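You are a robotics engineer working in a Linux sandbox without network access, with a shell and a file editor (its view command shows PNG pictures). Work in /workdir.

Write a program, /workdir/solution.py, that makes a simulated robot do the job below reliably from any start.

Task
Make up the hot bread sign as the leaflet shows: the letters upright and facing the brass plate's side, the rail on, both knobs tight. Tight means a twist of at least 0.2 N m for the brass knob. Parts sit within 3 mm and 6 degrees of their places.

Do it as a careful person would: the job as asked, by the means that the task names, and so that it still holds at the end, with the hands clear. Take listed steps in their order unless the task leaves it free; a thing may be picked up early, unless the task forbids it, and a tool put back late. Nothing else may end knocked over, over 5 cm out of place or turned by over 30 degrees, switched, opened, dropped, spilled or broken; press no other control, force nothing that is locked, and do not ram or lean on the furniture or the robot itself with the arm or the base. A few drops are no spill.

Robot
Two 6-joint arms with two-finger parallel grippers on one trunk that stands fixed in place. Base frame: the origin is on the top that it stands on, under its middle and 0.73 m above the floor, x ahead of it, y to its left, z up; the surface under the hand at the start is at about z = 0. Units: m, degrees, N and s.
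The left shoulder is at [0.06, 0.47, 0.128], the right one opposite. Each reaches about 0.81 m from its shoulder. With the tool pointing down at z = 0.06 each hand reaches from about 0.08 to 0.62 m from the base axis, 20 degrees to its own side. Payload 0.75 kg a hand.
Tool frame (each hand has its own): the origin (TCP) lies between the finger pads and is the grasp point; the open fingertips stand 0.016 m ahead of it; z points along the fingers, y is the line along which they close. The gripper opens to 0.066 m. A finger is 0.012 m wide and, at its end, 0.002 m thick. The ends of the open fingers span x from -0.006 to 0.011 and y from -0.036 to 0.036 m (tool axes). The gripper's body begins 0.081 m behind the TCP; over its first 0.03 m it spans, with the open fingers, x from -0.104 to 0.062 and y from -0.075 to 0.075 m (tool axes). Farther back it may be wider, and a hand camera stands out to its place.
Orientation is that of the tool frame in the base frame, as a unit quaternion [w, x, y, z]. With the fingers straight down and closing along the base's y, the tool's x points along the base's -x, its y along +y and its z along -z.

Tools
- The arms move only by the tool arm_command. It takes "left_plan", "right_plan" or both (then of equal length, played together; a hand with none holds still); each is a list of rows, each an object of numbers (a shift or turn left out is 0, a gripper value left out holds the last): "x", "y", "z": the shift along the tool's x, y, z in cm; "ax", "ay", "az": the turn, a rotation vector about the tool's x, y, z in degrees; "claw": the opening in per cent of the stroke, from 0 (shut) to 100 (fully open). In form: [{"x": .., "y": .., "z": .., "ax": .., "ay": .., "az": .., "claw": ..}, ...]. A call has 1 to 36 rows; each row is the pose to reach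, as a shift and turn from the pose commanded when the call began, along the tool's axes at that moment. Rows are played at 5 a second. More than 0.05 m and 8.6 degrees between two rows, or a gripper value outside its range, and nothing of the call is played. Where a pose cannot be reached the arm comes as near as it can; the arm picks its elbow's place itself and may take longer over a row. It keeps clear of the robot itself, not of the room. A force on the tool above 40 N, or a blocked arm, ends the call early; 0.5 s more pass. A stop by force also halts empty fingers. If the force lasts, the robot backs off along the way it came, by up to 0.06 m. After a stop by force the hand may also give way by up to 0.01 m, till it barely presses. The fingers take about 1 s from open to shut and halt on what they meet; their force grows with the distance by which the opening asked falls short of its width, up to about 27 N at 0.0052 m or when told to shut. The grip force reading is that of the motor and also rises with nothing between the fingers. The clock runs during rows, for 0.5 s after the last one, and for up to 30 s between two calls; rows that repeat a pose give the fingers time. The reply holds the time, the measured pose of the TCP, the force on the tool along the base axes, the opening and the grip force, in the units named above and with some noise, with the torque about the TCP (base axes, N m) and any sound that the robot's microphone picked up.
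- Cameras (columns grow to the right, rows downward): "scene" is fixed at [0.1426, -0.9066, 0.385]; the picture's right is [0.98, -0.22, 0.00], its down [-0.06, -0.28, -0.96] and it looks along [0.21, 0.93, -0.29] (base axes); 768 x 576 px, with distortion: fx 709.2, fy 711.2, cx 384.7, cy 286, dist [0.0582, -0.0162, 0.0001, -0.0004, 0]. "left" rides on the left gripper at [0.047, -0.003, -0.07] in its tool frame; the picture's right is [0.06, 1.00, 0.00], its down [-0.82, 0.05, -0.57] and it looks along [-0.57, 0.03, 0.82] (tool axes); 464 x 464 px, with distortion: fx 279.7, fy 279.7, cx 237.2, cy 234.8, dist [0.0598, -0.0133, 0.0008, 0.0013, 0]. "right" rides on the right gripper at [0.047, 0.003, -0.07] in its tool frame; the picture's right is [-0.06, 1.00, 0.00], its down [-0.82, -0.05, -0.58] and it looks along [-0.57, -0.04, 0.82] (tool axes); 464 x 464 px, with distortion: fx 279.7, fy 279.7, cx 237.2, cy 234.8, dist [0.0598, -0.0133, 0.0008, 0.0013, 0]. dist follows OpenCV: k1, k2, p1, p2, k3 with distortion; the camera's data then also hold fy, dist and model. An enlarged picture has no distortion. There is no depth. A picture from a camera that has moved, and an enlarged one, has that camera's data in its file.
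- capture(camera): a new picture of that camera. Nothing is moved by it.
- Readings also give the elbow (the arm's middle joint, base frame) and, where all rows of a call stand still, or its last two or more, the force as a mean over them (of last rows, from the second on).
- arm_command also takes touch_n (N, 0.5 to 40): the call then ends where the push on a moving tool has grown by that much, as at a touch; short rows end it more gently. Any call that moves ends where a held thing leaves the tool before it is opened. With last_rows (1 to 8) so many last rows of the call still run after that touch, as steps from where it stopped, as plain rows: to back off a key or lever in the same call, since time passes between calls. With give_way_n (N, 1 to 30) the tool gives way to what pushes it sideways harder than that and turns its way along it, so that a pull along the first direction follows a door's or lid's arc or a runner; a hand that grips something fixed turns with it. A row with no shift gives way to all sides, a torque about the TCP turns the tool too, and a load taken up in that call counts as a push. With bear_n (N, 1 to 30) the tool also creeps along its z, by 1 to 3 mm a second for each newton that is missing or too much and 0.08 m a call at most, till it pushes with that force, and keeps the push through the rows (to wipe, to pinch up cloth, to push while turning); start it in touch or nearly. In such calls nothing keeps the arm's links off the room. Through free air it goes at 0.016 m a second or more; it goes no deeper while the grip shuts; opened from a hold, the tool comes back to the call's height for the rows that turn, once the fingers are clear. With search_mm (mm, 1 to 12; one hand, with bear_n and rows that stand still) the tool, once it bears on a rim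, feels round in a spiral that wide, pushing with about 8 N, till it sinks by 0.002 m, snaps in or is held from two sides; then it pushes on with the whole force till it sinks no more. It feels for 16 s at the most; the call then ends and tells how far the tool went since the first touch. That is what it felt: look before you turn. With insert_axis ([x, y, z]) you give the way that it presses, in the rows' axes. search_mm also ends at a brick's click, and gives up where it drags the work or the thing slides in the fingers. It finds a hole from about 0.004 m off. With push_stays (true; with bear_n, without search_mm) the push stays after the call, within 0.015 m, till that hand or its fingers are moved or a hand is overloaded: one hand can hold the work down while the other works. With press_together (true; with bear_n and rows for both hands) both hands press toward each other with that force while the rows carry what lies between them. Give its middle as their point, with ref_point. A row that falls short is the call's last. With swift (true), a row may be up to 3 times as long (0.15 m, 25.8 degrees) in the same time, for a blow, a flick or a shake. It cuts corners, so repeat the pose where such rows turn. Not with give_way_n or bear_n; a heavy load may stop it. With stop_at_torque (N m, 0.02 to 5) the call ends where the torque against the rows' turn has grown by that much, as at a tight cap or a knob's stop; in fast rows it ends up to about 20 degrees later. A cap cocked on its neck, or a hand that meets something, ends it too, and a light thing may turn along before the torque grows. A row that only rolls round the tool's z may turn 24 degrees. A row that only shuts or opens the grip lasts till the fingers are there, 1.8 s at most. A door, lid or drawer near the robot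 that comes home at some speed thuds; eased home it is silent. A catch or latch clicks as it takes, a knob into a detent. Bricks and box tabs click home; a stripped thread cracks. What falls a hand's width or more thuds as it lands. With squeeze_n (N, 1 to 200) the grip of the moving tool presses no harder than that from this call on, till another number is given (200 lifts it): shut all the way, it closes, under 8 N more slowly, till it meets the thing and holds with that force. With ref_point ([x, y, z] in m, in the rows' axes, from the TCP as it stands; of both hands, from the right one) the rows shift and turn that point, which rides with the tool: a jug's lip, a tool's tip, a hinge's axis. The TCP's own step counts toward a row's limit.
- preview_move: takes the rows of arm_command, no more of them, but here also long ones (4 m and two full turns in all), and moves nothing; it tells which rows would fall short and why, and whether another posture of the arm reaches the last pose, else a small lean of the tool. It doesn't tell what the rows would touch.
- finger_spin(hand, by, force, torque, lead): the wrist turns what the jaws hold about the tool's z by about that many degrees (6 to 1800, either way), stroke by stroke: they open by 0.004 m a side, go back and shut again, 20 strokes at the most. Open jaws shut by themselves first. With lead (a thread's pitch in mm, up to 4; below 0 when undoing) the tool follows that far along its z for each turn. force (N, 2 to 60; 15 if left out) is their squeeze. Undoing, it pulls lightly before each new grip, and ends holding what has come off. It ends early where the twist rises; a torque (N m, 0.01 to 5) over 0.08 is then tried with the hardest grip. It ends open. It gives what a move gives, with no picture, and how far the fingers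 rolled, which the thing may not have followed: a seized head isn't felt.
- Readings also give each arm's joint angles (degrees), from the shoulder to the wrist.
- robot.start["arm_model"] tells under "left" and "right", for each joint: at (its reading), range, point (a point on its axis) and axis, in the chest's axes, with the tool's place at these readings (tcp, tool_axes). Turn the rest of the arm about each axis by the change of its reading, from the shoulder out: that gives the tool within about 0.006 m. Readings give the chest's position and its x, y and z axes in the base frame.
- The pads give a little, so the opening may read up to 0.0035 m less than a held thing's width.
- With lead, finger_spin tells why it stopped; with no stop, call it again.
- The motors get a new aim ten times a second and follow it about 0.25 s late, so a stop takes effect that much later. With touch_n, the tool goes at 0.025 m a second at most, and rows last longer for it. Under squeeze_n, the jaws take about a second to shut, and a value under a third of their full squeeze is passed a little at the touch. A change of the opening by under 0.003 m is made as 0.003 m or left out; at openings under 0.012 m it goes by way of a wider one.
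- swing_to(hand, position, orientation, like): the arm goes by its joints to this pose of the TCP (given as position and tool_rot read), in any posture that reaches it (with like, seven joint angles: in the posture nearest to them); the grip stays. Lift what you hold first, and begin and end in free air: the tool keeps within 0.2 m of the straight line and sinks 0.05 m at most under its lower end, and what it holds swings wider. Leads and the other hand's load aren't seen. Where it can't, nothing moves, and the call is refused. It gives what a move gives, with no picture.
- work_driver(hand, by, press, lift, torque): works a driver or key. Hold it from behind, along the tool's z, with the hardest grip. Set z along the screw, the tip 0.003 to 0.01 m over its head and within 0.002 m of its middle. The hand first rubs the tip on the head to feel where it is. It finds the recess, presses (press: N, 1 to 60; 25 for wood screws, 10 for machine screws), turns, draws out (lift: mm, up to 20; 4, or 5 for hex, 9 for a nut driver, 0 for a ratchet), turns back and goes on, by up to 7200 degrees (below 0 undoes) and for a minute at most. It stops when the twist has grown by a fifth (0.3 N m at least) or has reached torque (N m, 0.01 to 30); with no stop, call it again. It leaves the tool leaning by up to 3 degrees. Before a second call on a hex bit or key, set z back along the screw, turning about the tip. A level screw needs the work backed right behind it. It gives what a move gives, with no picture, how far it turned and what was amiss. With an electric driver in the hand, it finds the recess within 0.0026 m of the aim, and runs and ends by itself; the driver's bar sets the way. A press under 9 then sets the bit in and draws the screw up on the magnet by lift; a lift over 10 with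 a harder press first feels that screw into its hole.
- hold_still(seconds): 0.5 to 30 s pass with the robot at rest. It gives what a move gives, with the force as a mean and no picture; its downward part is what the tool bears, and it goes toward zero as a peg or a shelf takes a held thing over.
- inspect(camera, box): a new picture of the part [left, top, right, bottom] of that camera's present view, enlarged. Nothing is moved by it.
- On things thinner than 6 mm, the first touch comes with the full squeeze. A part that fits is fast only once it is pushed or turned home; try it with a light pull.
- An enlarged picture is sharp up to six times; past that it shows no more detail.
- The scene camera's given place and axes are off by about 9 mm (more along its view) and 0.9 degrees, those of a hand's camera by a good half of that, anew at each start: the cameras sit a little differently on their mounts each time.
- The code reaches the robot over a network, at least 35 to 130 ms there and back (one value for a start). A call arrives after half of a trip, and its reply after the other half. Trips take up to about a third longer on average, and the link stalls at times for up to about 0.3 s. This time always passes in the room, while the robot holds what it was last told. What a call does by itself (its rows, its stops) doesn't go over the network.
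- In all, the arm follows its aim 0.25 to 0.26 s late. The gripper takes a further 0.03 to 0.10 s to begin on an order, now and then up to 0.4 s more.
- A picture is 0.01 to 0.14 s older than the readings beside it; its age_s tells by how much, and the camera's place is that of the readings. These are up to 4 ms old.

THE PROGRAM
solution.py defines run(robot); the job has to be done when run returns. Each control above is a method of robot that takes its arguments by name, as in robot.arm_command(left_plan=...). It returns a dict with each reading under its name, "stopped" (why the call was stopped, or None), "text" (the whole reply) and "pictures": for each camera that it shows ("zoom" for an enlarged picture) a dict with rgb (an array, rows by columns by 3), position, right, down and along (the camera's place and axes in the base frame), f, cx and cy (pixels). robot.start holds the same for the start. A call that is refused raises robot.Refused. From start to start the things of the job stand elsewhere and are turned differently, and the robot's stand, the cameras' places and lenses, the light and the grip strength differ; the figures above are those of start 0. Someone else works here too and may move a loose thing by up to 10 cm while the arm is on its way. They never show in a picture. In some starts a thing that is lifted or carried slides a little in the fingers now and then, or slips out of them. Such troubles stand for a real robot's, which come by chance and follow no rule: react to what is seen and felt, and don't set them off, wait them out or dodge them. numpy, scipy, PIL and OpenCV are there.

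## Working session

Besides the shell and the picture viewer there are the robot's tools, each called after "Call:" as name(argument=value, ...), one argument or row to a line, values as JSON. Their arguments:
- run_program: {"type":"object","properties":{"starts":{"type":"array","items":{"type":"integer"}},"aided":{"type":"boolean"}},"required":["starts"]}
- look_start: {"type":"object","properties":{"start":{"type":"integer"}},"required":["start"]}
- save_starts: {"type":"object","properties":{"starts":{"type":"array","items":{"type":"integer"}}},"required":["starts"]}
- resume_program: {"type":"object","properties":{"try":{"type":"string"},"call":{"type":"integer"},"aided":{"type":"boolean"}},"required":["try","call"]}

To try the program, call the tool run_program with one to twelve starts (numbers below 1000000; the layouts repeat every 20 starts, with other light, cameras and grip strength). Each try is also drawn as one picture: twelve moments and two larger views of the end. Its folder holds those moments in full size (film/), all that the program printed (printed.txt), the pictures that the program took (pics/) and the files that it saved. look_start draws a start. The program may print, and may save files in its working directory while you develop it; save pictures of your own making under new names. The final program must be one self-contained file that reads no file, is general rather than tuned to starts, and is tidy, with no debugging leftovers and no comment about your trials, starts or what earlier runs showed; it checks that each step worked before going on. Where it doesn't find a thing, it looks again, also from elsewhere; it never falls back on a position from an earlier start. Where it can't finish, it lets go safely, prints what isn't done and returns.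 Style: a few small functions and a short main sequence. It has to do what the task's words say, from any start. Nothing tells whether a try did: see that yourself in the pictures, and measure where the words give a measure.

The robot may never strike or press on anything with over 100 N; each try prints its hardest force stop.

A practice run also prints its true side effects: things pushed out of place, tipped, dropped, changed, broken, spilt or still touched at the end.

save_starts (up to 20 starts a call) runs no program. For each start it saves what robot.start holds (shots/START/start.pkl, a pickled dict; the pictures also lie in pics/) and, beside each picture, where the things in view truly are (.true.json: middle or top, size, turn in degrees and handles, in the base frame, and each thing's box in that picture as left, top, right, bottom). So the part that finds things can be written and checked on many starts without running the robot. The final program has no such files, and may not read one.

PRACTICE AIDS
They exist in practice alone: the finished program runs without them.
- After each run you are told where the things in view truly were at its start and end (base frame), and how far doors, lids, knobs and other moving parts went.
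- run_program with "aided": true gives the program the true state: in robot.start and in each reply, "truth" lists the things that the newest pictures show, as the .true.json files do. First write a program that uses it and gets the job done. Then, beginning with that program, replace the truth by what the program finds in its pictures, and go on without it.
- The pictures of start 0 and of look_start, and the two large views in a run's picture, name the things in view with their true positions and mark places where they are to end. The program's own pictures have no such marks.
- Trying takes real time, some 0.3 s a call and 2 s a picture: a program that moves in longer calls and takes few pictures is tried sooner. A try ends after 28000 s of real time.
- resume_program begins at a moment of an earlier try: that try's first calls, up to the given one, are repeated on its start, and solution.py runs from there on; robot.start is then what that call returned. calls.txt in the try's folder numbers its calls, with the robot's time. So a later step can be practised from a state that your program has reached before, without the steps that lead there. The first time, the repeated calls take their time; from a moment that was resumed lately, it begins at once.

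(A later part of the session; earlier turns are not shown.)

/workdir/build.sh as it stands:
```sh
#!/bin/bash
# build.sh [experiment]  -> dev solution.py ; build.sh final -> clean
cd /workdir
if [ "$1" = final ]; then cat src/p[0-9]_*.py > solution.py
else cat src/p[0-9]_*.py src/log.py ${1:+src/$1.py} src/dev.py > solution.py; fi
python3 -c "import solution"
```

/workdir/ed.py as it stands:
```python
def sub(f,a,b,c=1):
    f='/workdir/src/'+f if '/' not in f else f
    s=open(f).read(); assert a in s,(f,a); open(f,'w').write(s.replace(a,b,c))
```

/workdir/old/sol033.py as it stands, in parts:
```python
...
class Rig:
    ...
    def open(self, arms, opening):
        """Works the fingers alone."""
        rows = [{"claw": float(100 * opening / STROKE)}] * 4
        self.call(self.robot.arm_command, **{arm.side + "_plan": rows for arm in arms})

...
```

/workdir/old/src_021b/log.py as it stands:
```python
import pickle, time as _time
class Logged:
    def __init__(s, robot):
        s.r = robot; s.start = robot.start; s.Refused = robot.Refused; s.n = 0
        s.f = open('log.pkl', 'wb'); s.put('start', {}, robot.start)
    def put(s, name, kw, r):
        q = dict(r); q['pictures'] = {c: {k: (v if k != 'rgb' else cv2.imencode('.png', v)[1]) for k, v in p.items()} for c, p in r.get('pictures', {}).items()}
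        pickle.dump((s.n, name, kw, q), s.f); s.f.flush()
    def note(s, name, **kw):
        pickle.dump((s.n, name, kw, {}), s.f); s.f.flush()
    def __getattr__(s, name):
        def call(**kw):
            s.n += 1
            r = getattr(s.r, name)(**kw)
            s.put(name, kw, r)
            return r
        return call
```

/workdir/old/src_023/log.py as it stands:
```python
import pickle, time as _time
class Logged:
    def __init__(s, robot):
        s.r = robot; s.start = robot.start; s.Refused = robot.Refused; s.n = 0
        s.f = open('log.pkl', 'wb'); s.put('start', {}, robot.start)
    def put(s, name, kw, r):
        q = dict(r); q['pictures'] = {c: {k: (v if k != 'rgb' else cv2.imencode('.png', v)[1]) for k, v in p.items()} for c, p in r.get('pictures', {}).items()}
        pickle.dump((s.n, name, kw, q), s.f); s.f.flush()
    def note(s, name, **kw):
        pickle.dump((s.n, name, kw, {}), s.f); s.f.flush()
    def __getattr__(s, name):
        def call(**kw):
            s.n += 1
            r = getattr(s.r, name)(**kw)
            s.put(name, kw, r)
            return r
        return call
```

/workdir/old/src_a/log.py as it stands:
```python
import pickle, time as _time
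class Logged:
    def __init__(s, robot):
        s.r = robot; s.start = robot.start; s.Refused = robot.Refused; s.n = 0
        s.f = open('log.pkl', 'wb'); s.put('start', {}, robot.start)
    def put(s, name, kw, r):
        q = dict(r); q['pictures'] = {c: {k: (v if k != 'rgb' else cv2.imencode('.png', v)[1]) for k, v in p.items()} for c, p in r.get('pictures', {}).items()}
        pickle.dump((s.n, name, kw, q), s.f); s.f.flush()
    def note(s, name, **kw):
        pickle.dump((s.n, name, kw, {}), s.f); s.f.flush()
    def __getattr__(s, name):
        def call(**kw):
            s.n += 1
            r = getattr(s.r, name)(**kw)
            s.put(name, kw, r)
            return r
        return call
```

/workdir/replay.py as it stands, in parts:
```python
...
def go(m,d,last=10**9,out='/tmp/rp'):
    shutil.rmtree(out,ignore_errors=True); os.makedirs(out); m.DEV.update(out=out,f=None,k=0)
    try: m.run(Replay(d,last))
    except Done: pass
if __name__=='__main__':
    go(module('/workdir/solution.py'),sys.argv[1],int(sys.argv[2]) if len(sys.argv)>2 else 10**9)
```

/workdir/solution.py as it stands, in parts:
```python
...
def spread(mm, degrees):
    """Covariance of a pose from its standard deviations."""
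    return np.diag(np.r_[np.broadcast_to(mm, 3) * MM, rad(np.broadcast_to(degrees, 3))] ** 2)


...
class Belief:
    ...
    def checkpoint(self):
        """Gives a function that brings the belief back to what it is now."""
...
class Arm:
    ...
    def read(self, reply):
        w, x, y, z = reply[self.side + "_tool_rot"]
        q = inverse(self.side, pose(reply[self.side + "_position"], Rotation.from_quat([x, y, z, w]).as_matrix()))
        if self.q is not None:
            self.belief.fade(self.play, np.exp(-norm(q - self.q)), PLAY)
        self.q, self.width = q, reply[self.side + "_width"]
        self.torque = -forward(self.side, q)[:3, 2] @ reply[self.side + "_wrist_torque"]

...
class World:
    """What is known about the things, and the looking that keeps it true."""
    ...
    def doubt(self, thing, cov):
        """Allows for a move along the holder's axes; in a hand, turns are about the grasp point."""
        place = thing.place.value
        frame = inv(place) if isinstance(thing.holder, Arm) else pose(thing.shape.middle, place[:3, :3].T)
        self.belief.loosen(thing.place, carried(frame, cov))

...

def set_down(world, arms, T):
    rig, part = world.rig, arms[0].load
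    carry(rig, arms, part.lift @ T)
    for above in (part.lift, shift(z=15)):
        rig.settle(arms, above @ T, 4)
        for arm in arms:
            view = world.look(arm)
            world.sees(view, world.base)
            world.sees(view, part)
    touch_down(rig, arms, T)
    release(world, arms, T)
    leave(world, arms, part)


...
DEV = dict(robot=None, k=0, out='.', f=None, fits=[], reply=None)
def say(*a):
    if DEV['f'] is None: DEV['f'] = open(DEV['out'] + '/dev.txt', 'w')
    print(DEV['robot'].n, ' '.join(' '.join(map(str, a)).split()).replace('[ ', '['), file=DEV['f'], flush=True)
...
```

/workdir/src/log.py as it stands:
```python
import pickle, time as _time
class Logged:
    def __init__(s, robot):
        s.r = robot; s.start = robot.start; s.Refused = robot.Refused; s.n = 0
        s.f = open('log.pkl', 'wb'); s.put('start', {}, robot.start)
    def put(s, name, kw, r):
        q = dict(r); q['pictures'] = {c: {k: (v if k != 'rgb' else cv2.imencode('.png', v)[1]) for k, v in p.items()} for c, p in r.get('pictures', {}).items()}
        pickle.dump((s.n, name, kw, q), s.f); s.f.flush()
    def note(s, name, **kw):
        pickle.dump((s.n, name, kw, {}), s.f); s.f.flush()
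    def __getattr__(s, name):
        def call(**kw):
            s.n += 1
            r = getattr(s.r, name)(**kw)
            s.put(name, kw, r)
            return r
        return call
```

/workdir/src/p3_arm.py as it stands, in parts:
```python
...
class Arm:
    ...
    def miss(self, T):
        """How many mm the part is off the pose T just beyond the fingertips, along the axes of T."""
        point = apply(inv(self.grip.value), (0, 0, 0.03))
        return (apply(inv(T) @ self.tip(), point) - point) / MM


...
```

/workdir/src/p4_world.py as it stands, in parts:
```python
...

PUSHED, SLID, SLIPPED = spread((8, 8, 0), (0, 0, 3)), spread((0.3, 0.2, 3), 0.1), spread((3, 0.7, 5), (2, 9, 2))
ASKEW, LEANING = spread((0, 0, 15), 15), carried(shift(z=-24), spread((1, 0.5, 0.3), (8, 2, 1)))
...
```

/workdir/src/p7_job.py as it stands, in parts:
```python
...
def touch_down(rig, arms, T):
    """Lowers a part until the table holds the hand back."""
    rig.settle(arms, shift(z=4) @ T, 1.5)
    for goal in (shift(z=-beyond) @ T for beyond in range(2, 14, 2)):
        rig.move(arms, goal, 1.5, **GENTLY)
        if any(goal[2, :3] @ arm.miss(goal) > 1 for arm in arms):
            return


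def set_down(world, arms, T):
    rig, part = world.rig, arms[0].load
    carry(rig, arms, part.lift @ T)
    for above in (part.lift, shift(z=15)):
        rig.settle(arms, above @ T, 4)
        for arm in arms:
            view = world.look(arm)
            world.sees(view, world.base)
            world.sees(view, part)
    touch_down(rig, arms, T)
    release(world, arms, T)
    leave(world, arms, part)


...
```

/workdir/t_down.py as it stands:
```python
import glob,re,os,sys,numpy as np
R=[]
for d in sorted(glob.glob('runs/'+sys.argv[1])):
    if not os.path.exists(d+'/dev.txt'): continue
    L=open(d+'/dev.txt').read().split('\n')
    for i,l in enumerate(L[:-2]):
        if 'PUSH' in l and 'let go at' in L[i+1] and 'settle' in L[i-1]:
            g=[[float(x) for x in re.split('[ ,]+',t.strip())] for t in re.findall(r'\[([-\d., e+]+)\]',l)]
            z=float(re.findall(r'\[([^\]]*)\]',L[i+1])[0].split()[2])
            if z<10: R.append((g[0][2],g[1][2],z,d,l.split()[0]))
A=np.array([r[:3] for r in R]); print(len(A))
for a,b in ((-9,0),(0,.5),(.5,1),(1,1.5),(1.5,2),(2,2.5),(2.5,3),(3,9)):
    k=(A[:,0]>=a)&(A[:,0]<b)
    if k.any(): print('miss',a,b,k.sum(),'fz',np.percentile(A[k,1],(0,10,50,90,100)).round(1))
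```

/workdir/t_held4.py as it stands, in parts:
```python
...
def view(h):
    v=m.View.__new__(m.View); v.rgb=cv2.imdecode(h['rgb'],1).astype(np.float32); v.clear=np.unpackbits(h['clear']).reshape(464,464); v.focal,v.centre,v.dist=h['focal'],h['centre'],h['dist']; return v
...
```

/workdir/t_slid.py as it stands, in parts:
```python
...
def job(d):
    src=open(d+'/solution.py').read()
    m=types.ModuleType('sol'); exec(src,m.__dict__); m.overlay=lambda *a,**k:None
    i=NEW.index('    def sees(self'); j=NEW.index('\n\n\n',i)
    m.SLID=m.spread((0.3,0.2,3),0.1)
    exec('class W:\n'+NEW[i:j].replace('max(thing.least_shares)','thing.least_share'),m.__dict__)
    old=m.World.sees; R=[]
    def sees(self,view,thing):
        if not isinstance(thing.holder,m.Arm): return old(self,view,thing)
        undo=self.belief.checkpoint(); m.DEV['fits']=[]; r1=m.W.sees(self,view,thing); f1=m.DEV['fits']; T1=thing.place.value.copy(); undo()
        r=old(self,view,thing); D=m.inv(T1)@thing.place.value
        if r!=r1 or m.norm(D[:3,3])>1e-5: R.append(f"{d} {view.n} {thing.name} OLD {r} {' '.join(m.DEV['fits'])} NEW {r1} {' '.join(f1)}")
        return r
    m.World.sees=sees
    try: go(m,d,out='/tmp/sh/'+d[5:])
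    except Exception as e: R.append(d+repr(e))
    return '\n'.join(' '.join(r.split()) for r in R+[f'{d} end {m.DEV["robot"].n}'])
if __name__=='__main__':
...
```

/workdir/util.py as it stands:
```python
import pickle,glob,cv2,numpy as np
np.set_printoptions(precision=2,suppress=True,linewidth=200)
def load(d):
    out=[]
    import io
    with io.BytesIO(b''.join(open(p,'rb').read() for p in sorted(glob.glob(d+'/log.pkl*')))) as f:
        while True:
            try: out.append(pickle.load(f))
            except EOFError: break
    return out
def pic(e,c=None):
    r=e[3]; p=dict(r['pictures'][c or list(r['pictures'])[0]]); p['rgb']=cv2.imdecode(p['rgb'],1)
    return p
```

```bash
cd /workdir && export OMP_NUM_THREADS=1 OPENBLAS_NUM_THREADS=1 && cat > t_slid2.py <<'EOF'
import sys,re,glob,os,types,pickle,inspect
from replay import *
from multiprocessing import Pool
def job(d):
    src=open(d+'/solution.py').read()
    m=types.ModuleType('sol'); exec(src,m.__dict__); m.overlay=lambda *a,**k:None
    old=m.World.sees; R=[]
    def sees(self,view,thing):
        if not (isinstance(thing.holder,m.Arm) and isinstance(thing,m.Tile) and sys._getframe(1).f_code.co_name=='set_down'): return old(self,view,thing)
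        T0=thing.place.value.copy()
        undo=self.belief.checkpoint(); self.doubt(thing,m.spread((0.2,0.1,4),0.1)); r1=old(self,view,thing); f1=m.DEV['fits']; T1=thing.place.value.copy(); undo()
        r=old(self,view,thing); T2=thing.place.value
        R.append(f"{d[5:]} {view.n} w={thing.holder.width*1000:.0f} OLD {r} {m.DEV['fits'][0]} dz={(T2-T0)[2,3]*1000:.1f} NEW {r1} {f1[0]} dz={(T1-T0)[2,3]*1000:.1f}")
        return r
    m.World.sees=sees
    class Stop(BaseException): pass
    def stop(w): raise Done
    m.put_rail_on=stop
    try: go(m,d,out='/tmp/sh/'+d[5:])
    except Exception as e: R.append(d+repr(e))
    return '\n'.join(R+[f'{d} end {m.DEV["robot"].n}'])
if __name__=='__main__':
    D=[d for d in sorted(glob.glob('runs/061*')) if os.path.exists(d+'/dev.txt')]
    with Pool(2) as P:
        for r in P.imap(job,D): print(r,flush=True)
EOF
timeout 570 python3 t_slid2.py
```

```text
061_start2026 128 w=8 OLD True 0.83/78 dz=0.1 NEW True 0.91/77 dz=0.0
061_start2026 130 w=8 OLD True 0.96/77 dz=0.0 NEW True 0.95/77 dz=0.0
061_start2026 194 w=8 OLD True 0.95/70 dz=0.1 NEW True 0.95/71 dz=0.1
061_start2026 196 w=8 OLD True 0.99/71 dz=-0.0 NEW True 0.99/72 dz=0.0
061_start2026 258 w=8 OLD True 1.00/71 dz=0.2 NEW True 1.00/71 dz=0.2
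061_start2026 260 w=8 OLD True 0.98/70 dz=0.1 NEW True 0.98/70 dz=0.1
061_start2026 415 w=8 OLD True 0.78/69 dz=0.2 NEW True 0.78/70 dz=0.3
061_start2026 417 w=8 OLD True 0.99/70 dz=0.1 NEW True 0.99/71 dz=0.1
061_start2026 473 w=8 OLD True 0.85/76 dz=0.2 NEW True 0.84/76 dz=0.3
061_start2026 475 w=8 OLD True 0.97/76 dz=0.1 NEW True 0.97/76 dz=0.1
061_start2026 534 w=8 OLD True 0.79/78 dz=0.2 NEW True 0.81/78 dz=0.2
061_start2026 536 w=8 OLD True 0.99/78 dz=0.1 NEW True 0.99/78 dz=0.1
runs/061_start2026 end 573
061_start47231 128 w=8 OLD True 0.94/78 dz=0.0 NEW True 0.94/78 dz=-0.0
061_start47231 130 w=8 OLD True 0.93/78 dz=0.0 NEW True 0.93/78 dz=0.0
061_start47231 187 w=8 OLD True 0.94/78 dz=0.1 NEW True 0.94/78 dz=0.1
061_start47231 189 w=8 OLD True 0.95/78 dz=0.0 NEW True 0.95/78 dz=0.1
061_start47231 250 w=8 OLD True 0.96/79 dz=0.1 NEW True 0.96/79 dz=0.1
061_start47231 252 w=8 OLD True 0.93/79 dz=0.0 NEW True 0.92/79 dz=0.1
061_start47231 324 w=31 OLD True 0.52/59 dz=4.4 NEW True 1.00/62 dz=4.0
061_start47231 326 w=31 OLD True 1.00/63 dz=0.7 NEW True 1.00/63 dz=0.9
061_start47231 525 w=31 OLD True 0.86/58 dz=0.2 NEW True 0.86/58 dz=0.4
061_start47231 527 w=31 OLD True 0.88/58 dz=0.2 NEW True 1.00/59 dz=0.6
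runs/061_start47231 end 572
061_start511 128 w=8 OLD True 0.84/73 dz=0.1 NEW True 0.84/72 dz=0.1
061_start511 130 w=8 OLD True 0.95/73 dz=0.1 NEW True 0.96/73 dz=0.1
061_start511 189 w=8 OLD True 0.75/72 dz=0.1 NEW True 0.85/74 dz=-0.0
061_start511 191 w=8 OLD True 0.94/73 dz=0.0 NEW True 0.94/73 dz=0.1
061_start511 248 w=8 OLD True 0.85/76 dz=0.1 NEW True 0.86/76 dz=0.1
061_start511 250 w=8 OLD True 0.95/76 dz=0.1 NEW True 0.95/76 dz=0.1
061_start511 319 w=31 OLD True 1.00/58 dz=0.2 NEW True 1.00/58 dz=0.5
061_start511 321 w=31 OLD True 1.00/58 dz=0.2 NEW True 1.00/58 dz=0.4
061_start511 521 w=31 OLD True 0.95/58 dz=0.2 NEW True 0.96/58 dz=0.5
061_start511 523 w=31 OLD True 0.91/58 dz=0.2 NEW True 0.93/58 dz=0.5
runs/061_start511 end 563
061_start513 129 w=8 OLD True 0.90/67 dz=0.3 NEW True 0.90/68 dz=0.6
061_start513 131 w=8 OLD True 0.96/67 dz=0.1 NEW True 0.96/67 dz=0.3
061_start513 374 w=8 OLD True 1.00/79 dz=0.1 NEW True 1.00/80 dz=0.1
061_start513 376 w=8 OLD True 1.00/80 dz=0.0 NEW True 1.00/80 dz=0.0
061_start513 432 w=8 OLD True 0.96/78 dz=0.1 NEW True 0.98/78 dz=0.2
061_start513 434 w=8 OLD True 1.00/78 dz=-0.0 NEW True 1.00/78 dz=-0.0
061_start513 497 w=8 OLD True 0.98/78 dz=0.1 NEW True 1.00/78 dz=0.1
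061_start513 499 w=8 OLD True 1.00/78 dz=-0.0 NEW True 1.00/78 dz=-0.0
runs/061_start513 end 538
061_start515 114 w=8 OLD True 0.98/78 dz=0.0 NEW True 0.98/78 dz=0.0
061_start515 116 w=8 OLD True 1.00/78 dz=0.0 NEW True 1.00/78 dz=-0.0
061_start515 170 w=8 OLD True 0.93/77 dz=0.1 NEW True 0.96/77 dz=0.2
061_start515 172 w=8 OLD True 0.96/77 dz=0.0 NEW True 0.95/77 dz=0.1
061_start515 299 w=31 OLD True 0.98/58 dz=-0.1 NEW True 0.98/58 dz=-0.1
061_start515 301 w=31 OLD True 0.91/58 dz=0.0 NEW True 0.91/58 dz=0.0
061_start515 459 w=8 OLD True 0.70/79 dz=4.9 NEW True 0.78/82 dz=4.9
061_start515 461 w=8 OLD True 1.00/81 dz=0.0 NEW True 1.00/81 dz=-0.0
061_start515 527 w=8 OLD True 0.55/82 dz=3.4 NEW True 0.65/84 dz=3.4
061_start515 529 w=8 OLD True 1.00/86 dz=-0.1 NEW True 0.99/86 dz=-0.2
runs/061_start515 end 566
061_start702 378 w=8 OLD True 0.91/71 dz=0.1 NEW True 0.91/71 dz=0.1
061_start702 380 w=8 OLD True 1.00/71 dz=0.0 NEW True 1.00/71 dz=0.1
runs/061_start702 end 419
061_start706 121 w=8 OLD True 0.74/77 dz=0.2 NEW True 0.79/78 dz=0.2
061_start706 123 w=8 OLD True 0.84/79 dz=1.4 NEW True 0.83/78 dz=1.4
061_start706 185 w=8 OLD True 0.99/80 dz=0.1 NEW True 0.98/80 dz=0.1
061_start706 187 w=8 OLD True 0.97/80 dz=0.0 NEW True 0.97/80 dz=0.0
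061_start706 275 w=8 OLD True 0.96/75 dz=0.1 NEW True 0.96/75 dz=0.2
061_start706 277 w=8 OLD True 1.00/75 dz=0.0 NEW True 0.98/75 dz=0.1
061_start706 447 w=8 OLD True 0.90/78 dz=0.2 NEW True 0.90/79 dz=0.4
061_start706 449 w=8 OLD True 0.98/78 dz=0.0 NEW True 0.97/78 dz=0.1
061_start706 512 w=8 OLD True 0.93/79 dz=0.1 NEW True 0.95/78 dz=0.2
061_start706 514 w=8 OLD True 1.00/78 dz=-0.0 NEW True 1.00/77 dz=0.1
061_start706 579 w=8 OLD True 0.96/79 dz=0.1 NEW True 0.95/79 dz=0.2
061_start706 581 w=8 OLD True 0.96/78 dz=-0.0 NEW True 0.97/77 dz=-0.0
runs/061_start706 end 620
061_start707 104 w=8 OLD True 0.54/70 dz=2.2 NEW True 0.54/71 dz=2.2
061_start707 106 w=8 OLD True 0.91/74 dz=-0.0 NEW True 0.91/74 dz=-0.1
061_start707 159 w=8 OLD True 0.80/69 dz=0.1 NEW True 0.80/70 dz=0.3
061_start707 161 w=8 OLD True 0.89/69 dz=0.1 NEW True 0.88/69 dz=0.0
061_start707 222 w=8 OLD True 0.62/74 dz=1.9 NEW True 0.72/75 dz=1.9
061_start707 224 w=8 OLD True 0.97/83 dz=-0.0 NEW True 0.97/83 dz=-0.0
061_start707 312 w=31 OLD True 0.94/57 dz=0.2 NEW True 0.94/57 dz=0.5
061_start707 314 w=31 OLD True 0.98/57 dz=0.2 NEW True 0.96/57 dz=0.6
runs/061_start707 end 521
061_start710 127 w=8 OLD True 0.89/80 dz=0.0 NEW True 0.89/80 dz=-0.1
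061_start710 129 w=8 OLD True 0.93/80 dz=0.0 NEW True 0.94/80 dz=-0.0
061_start710 218 w=8 OLD True 0.89/81 dz=0.2 NEW True 0.89/81 dz=0.2
061_start710 220 w=8 OLD True 0.99/81 dz=0.1 NEW True 0.99/81 dz=0.2
061_start710 296 w=31 OLD True 1.00/62 dz=0.3 NEW True 0.99/62 dz=1.0
061_start710 298 w=31 OLD True 1.00/62 dz=0.3 NEW True 1.00/62 dz=0.9
061_start710 356 w=8 OLD True 0.92/81 dz=0.0 NEW True 0.92/81 dz=-0.1
061_start710 358 w=8 OLD True 1.00/81 dz=0.1 NEW True 1.00/81 dz=0.1
061_start710 524 w=8 OLD True 0.95/74 dz=0.1 NEW True 0.95/75 dz=0.2
061_start710 526 w=8 OLD True 0.99/74 dz=0.1 NEW True 0.99/74 dz=0.2
runs/061_start710 end 566
061_start717 123 w=8 OLD True 0.91/70 dz=-0.0 NEW True 0.93/70 dz=-0.3
061_start717 125 w=8 OLD True 0.84/70 dz=0.0 NEW True 0.85/69 dz=-0.5
061_start717 183 w=8 OLD True 0.99/71 dz=0.1 NEW True 0.99/71 dz=0.1
061_start717 185 w=8 OLD True 0.92/71 dz=-0.0 NEW True 0.91/70 dz=0.1
061_start717 282 w=31 OLD True 0.98/59 dz=-0.1 NEW True 0.98/59 dz=-0.1
061_start717 284 w=31 OLD True 0.92/59 dz=0.0 NEW True 0.92/59 dz=0.1
061_start717 473 w=8 OLD True 0.84/77 dz=0.1 NEW True 0.88/78 dz=0.0
061_start717 475 w=8 OLD True 0.85/78 dz=-0.0 NEW True 0.85/78 dz=0.0
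runs/061_start717 end 515
061_start777777 152 w=8 OLD True 0.91/66 dz=-0.0 NEW True 0.93/66 dz=-0.2
061_start777777 154 w=8 OLD True 0.91/66 dz=-0.0 NEW True 0.91/66 dz=-0.2
061_start777777 217 w=8 OLD True 0.91/67 dz=0.1 NEW True 0.91/67 dz=0.1
061_start777777 219 w=8 OLD True 0.91/67 dz=0.0 NEW True 0.88/67 dz=-0.2
061_start777777 360 w=31 OLD True 0.97/60 dz=-0.1 NEW True 0.97/60 dz=-0.2
061_start777777 362 w=31 OLD True 0.91/59 dz=0.0 NEW True 0.92/60 dz=0.1
061_start777777 573 w=8 OLD True 1.00/67 dz=0.2 NEW True 0.98/67 dz=0.2
061_start777777 575 w=8 OLD True 0.97/67 dz=0.1 NEW True 0.97/66 dz=0.1
runs/061_start777777 end 612
061_start8815 114 w=8 OLD True 0.94/66 dz=0.2 NEW True 0.94/66 dz=0.3
061_start8815 116 w=8 OLD True 0.95/66 dz=0.1 NEW True 0.95/66 dz=0.1
061_start8815 179 w=8 OLD True 0.98/66 dz=0.3 NEW True 0.98/66 dz=0.5
061_start8815 181 w=8 OLD True 0.97/65 dz=0.2 NEW True 0.97/66 dz=0.3
061_start8815 282 w=31 OLD True 0.94/55 dz=0.0 NEW True 0.93/55 dz=0.1
061_start8815 284 w=31 OLD True 0.98/55 dz=0.1 NEW True 0.96/55 dz=0.1
061_start8815 439 w=8 OLD True 0.97/73 dz=-0.0 NEW True 0.98/73 dz=-0.0
061_start8815 441 w=8 OLD True 0.99/73 dz=0.0 NEW True 0.99/73 dz=-0.0
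061_start8815 505 w=8 OLD True 0.79/89 dz=0.0 NEW True 0.79/90 dz=1.0
061_start8815 507 w=8 OLD True 0.85/29 dz=0.0 NEW True 0.92/30 dz=0.7
runs/061_start8815 end 547
```

```bash
cd /workdir && python3 - <<'EOF'
from ed import sub
sub('p4_world.py','spread((0.3, 0.2, 3), 0.1)','spread((0.2, 0.1, 4), 0.1)')
sub('p7_job.py','''            world.sees(view, world.base)
            world.sees(view, part)
''','''            world.sees(view, world.base)
            if isinstance(part, Tile):
                world.doubt(part, SLID)
            world.sees(view, part)
''')
sub('p7_job.py','for beyond in range(2, 14, 2)):','for beyond in np.arange(2.5, 15, 1.5)):')
sub('p7_job.py','arm.miss(goal) > 1 for','arm.miss(goal) > 1.5 for')
EOF
python3 t_down.py '061*'; cat runs/062_start826/printed.txt; ls runs/062_start826/pics | wc -l; cat callno.py; cat mont.py
```

```text
59
miss 1 1.5 14 fz [ 7.9  8.5 10.4 13.8 14.5]
miss 1.5 2 18 fz [ 2.5  6.2 11.4 14.1 15.6]
miss 2 2.5 19 fz [ 8.4 10.1 12.6 15.1 16.3]
miss 2.5 3 5 fz [ 8.9  9.8 12.8 16.  16.5]
miss 3 9 3 fz [11.2 12.3 16.5 16.9 17. ]
Setback: the rail does not go in
Setback: the knob is no longer where it was
546
import sys,glob
d,k=sys.argv[1],int(sys.argv[2]); num=lambda f:int(f.split('/')[-1].split('_')[0])
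P=sorted({num(f) for f in glob.glob(d+'/pics/*.png')}-{0}); L=open(d+'/calls.txt').read().strip().split('\n')
C=[i for i,l in enumerate(L) if l.endswith(('capture','inspect'))]; i=C[P.index(k)]
print(len(P),len(C),' | '.join(L[i-5:i+1]))
import sys,cv2,numpy as np
def mont(files,out,cols,scale=1.0,label=True):
    ims=[cv2.imread(f) if isinstance(f,str) else f for f in files]
    h=max(i.shape[0] for i in ims); w=max(i.shape[1] for i in ims)
    rows=(len(ims)+cols-1)//cols
    M=np.zeros((rows*h,cols*w,3),np.uint8)
    for k,i in enumerate(ims):
        r,c=divmod(k,cols); M[r*h:r*h+i.shape[0],c*w:c*w+i.shape[1]]=i
        if label and isinstance(files[k],str): cv2.putText(M,files[k].split('/')[-1][:-4],(c*w+4,r*h+int(14/scale)),0,0.45/scale,(0,255,255),1+(scale<0.7))
    if scale!=1: M=cv2.resize(M,None,fx=scale,fy=scale,interpolation=cv2.INTER_AREA if scale<1 else cv2.INTER_CUBIC)
    cv2.imwrite(out,M)
if __name__=='__main__':
    mont(sys.argv[3:],'/workdir/pics/m.png',int(sys.argv[1]),float(sys.argv[2]))
```

```bash
cd /workdir && ls runs/062_start826/pics/*.png | sed 's/.*\///' | awk -F_ '$1>=600 && $1<=900' | tr '\n' ' '
```

```text
603_right.png 608_right.png 609_right.png 611_right.png 624_right.png 630_left.png 633_right.png 635_left.png 636_right.png 641_left.png 642_right.png 644_left.png 645_right.png 646_left.png 647_right.png 650_left.png 651_right.png 660_left.png 661_right.png 664_left.png 665_right.png 676_left.png 677_right.png 680_left.png 681_right.png 690_left.png 691_right.png 694_left.png 695_right.png 705_left.png 706_right.png 708_left.png 709_right.png 715_left.png 716_right.png 718_left.png 719_right.png 726_left.png 727_right.png 729_left.png 730_right.png 740_left.png 741_right.png 743_left.png 744_right.png 750_left.png 751_right.png 753_left.png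 754_right.png 763_left.png 764_right.png 767_left.png 768_right.png 779_left.png 780_right.png 783_left.png 784_right.png 793_left.png 794_right.png 796_left.png 797_right.png 808_left.png 809_right.png 811_left.png 812_right.png 820_left.png 821_right.png 829_left.png 832_left.png 835_right.png 837_left.png 838_right.png 846_left.png 847_right.png 849_left.png 850_right.png 851_left.png 852_right.png 854_left.png 855_right.png 862_left.png 863_right.png 870_right.png 873_right.png 880_right.png 883_right.png 886_right.png 889_right.png 890_zoom.png 893_right.png 894_zoom.png 897_right.png 898_zoom.png 
```

```bash
cd /workdir && D=runs/062_start826/pics; python3 mont.py 4 0.85 $D/644_left.png $D/645_right.png $D/650_left.png $D/651_right.png $D/718_left.png $D/719_right.png $D/796_left.png $D/797_right.png $D/849_left.png $D/850_right.png $D/854_left.png $D/855_right.png
```

```text
(no output)
```

View /workdir/pics/m.png

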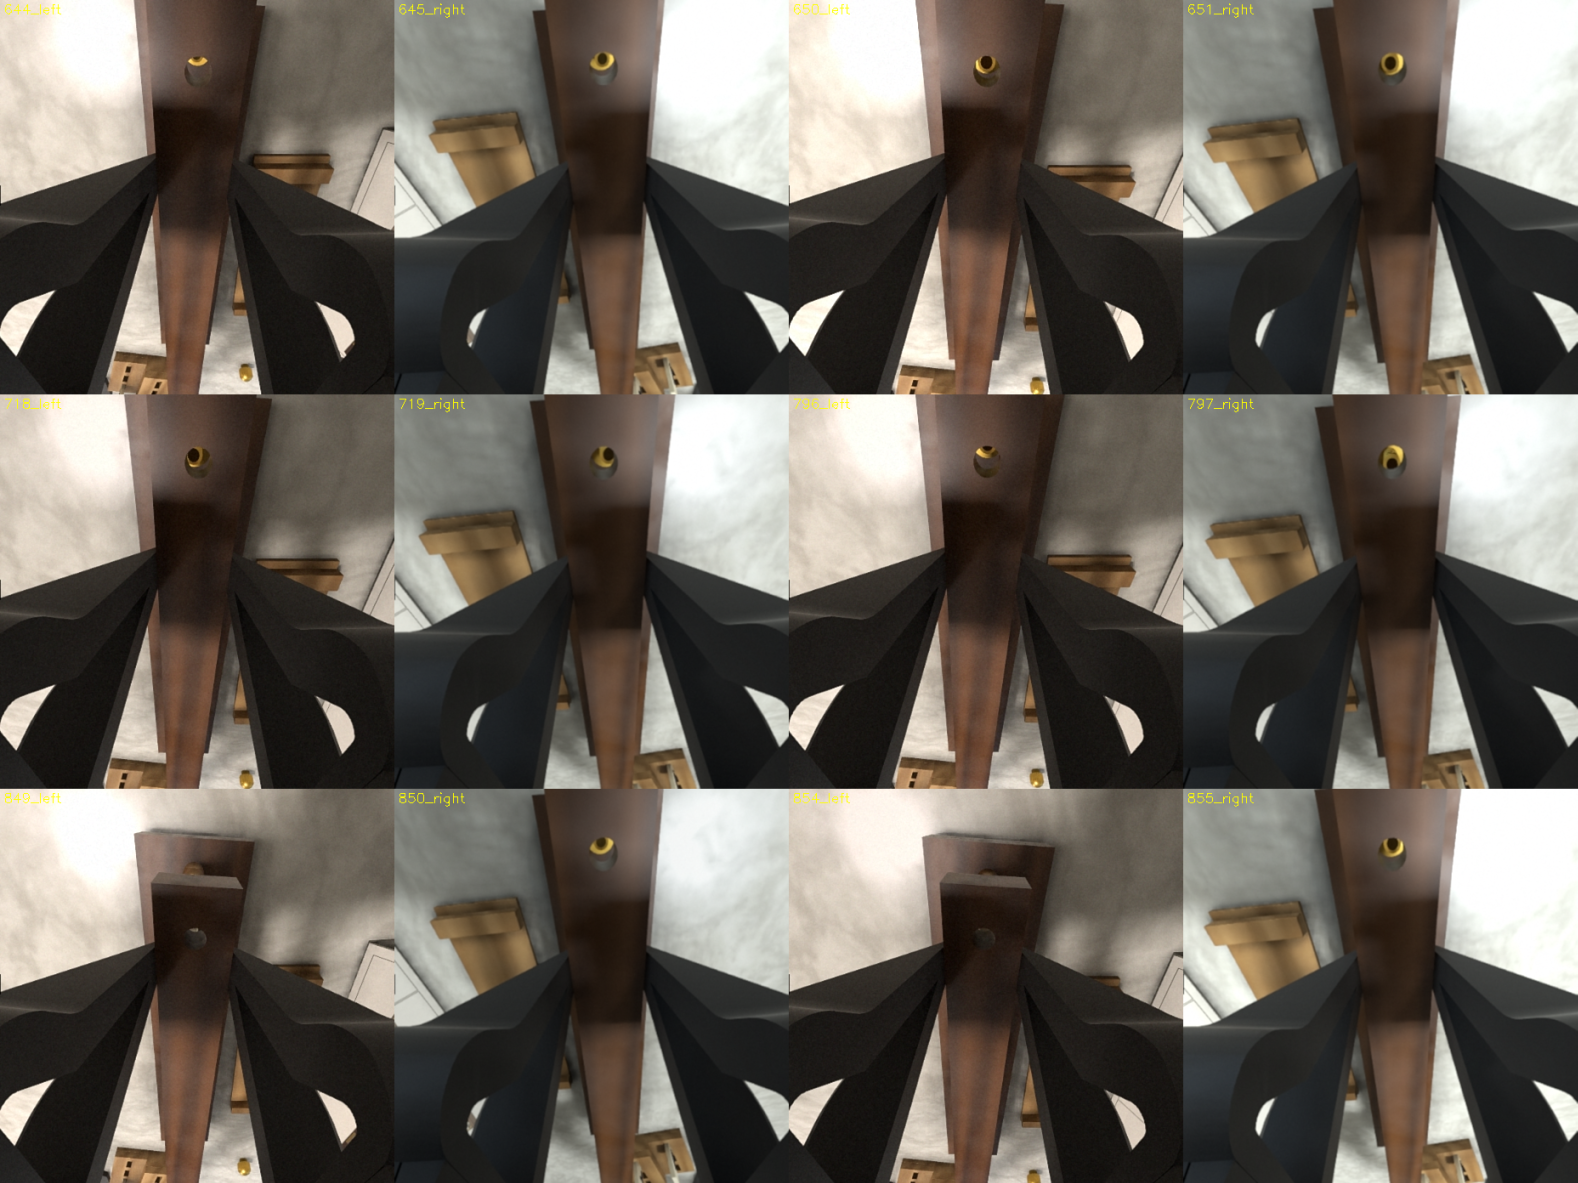

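```bash
cd /workdir && ./build.sh
```

```text
(no output)
```

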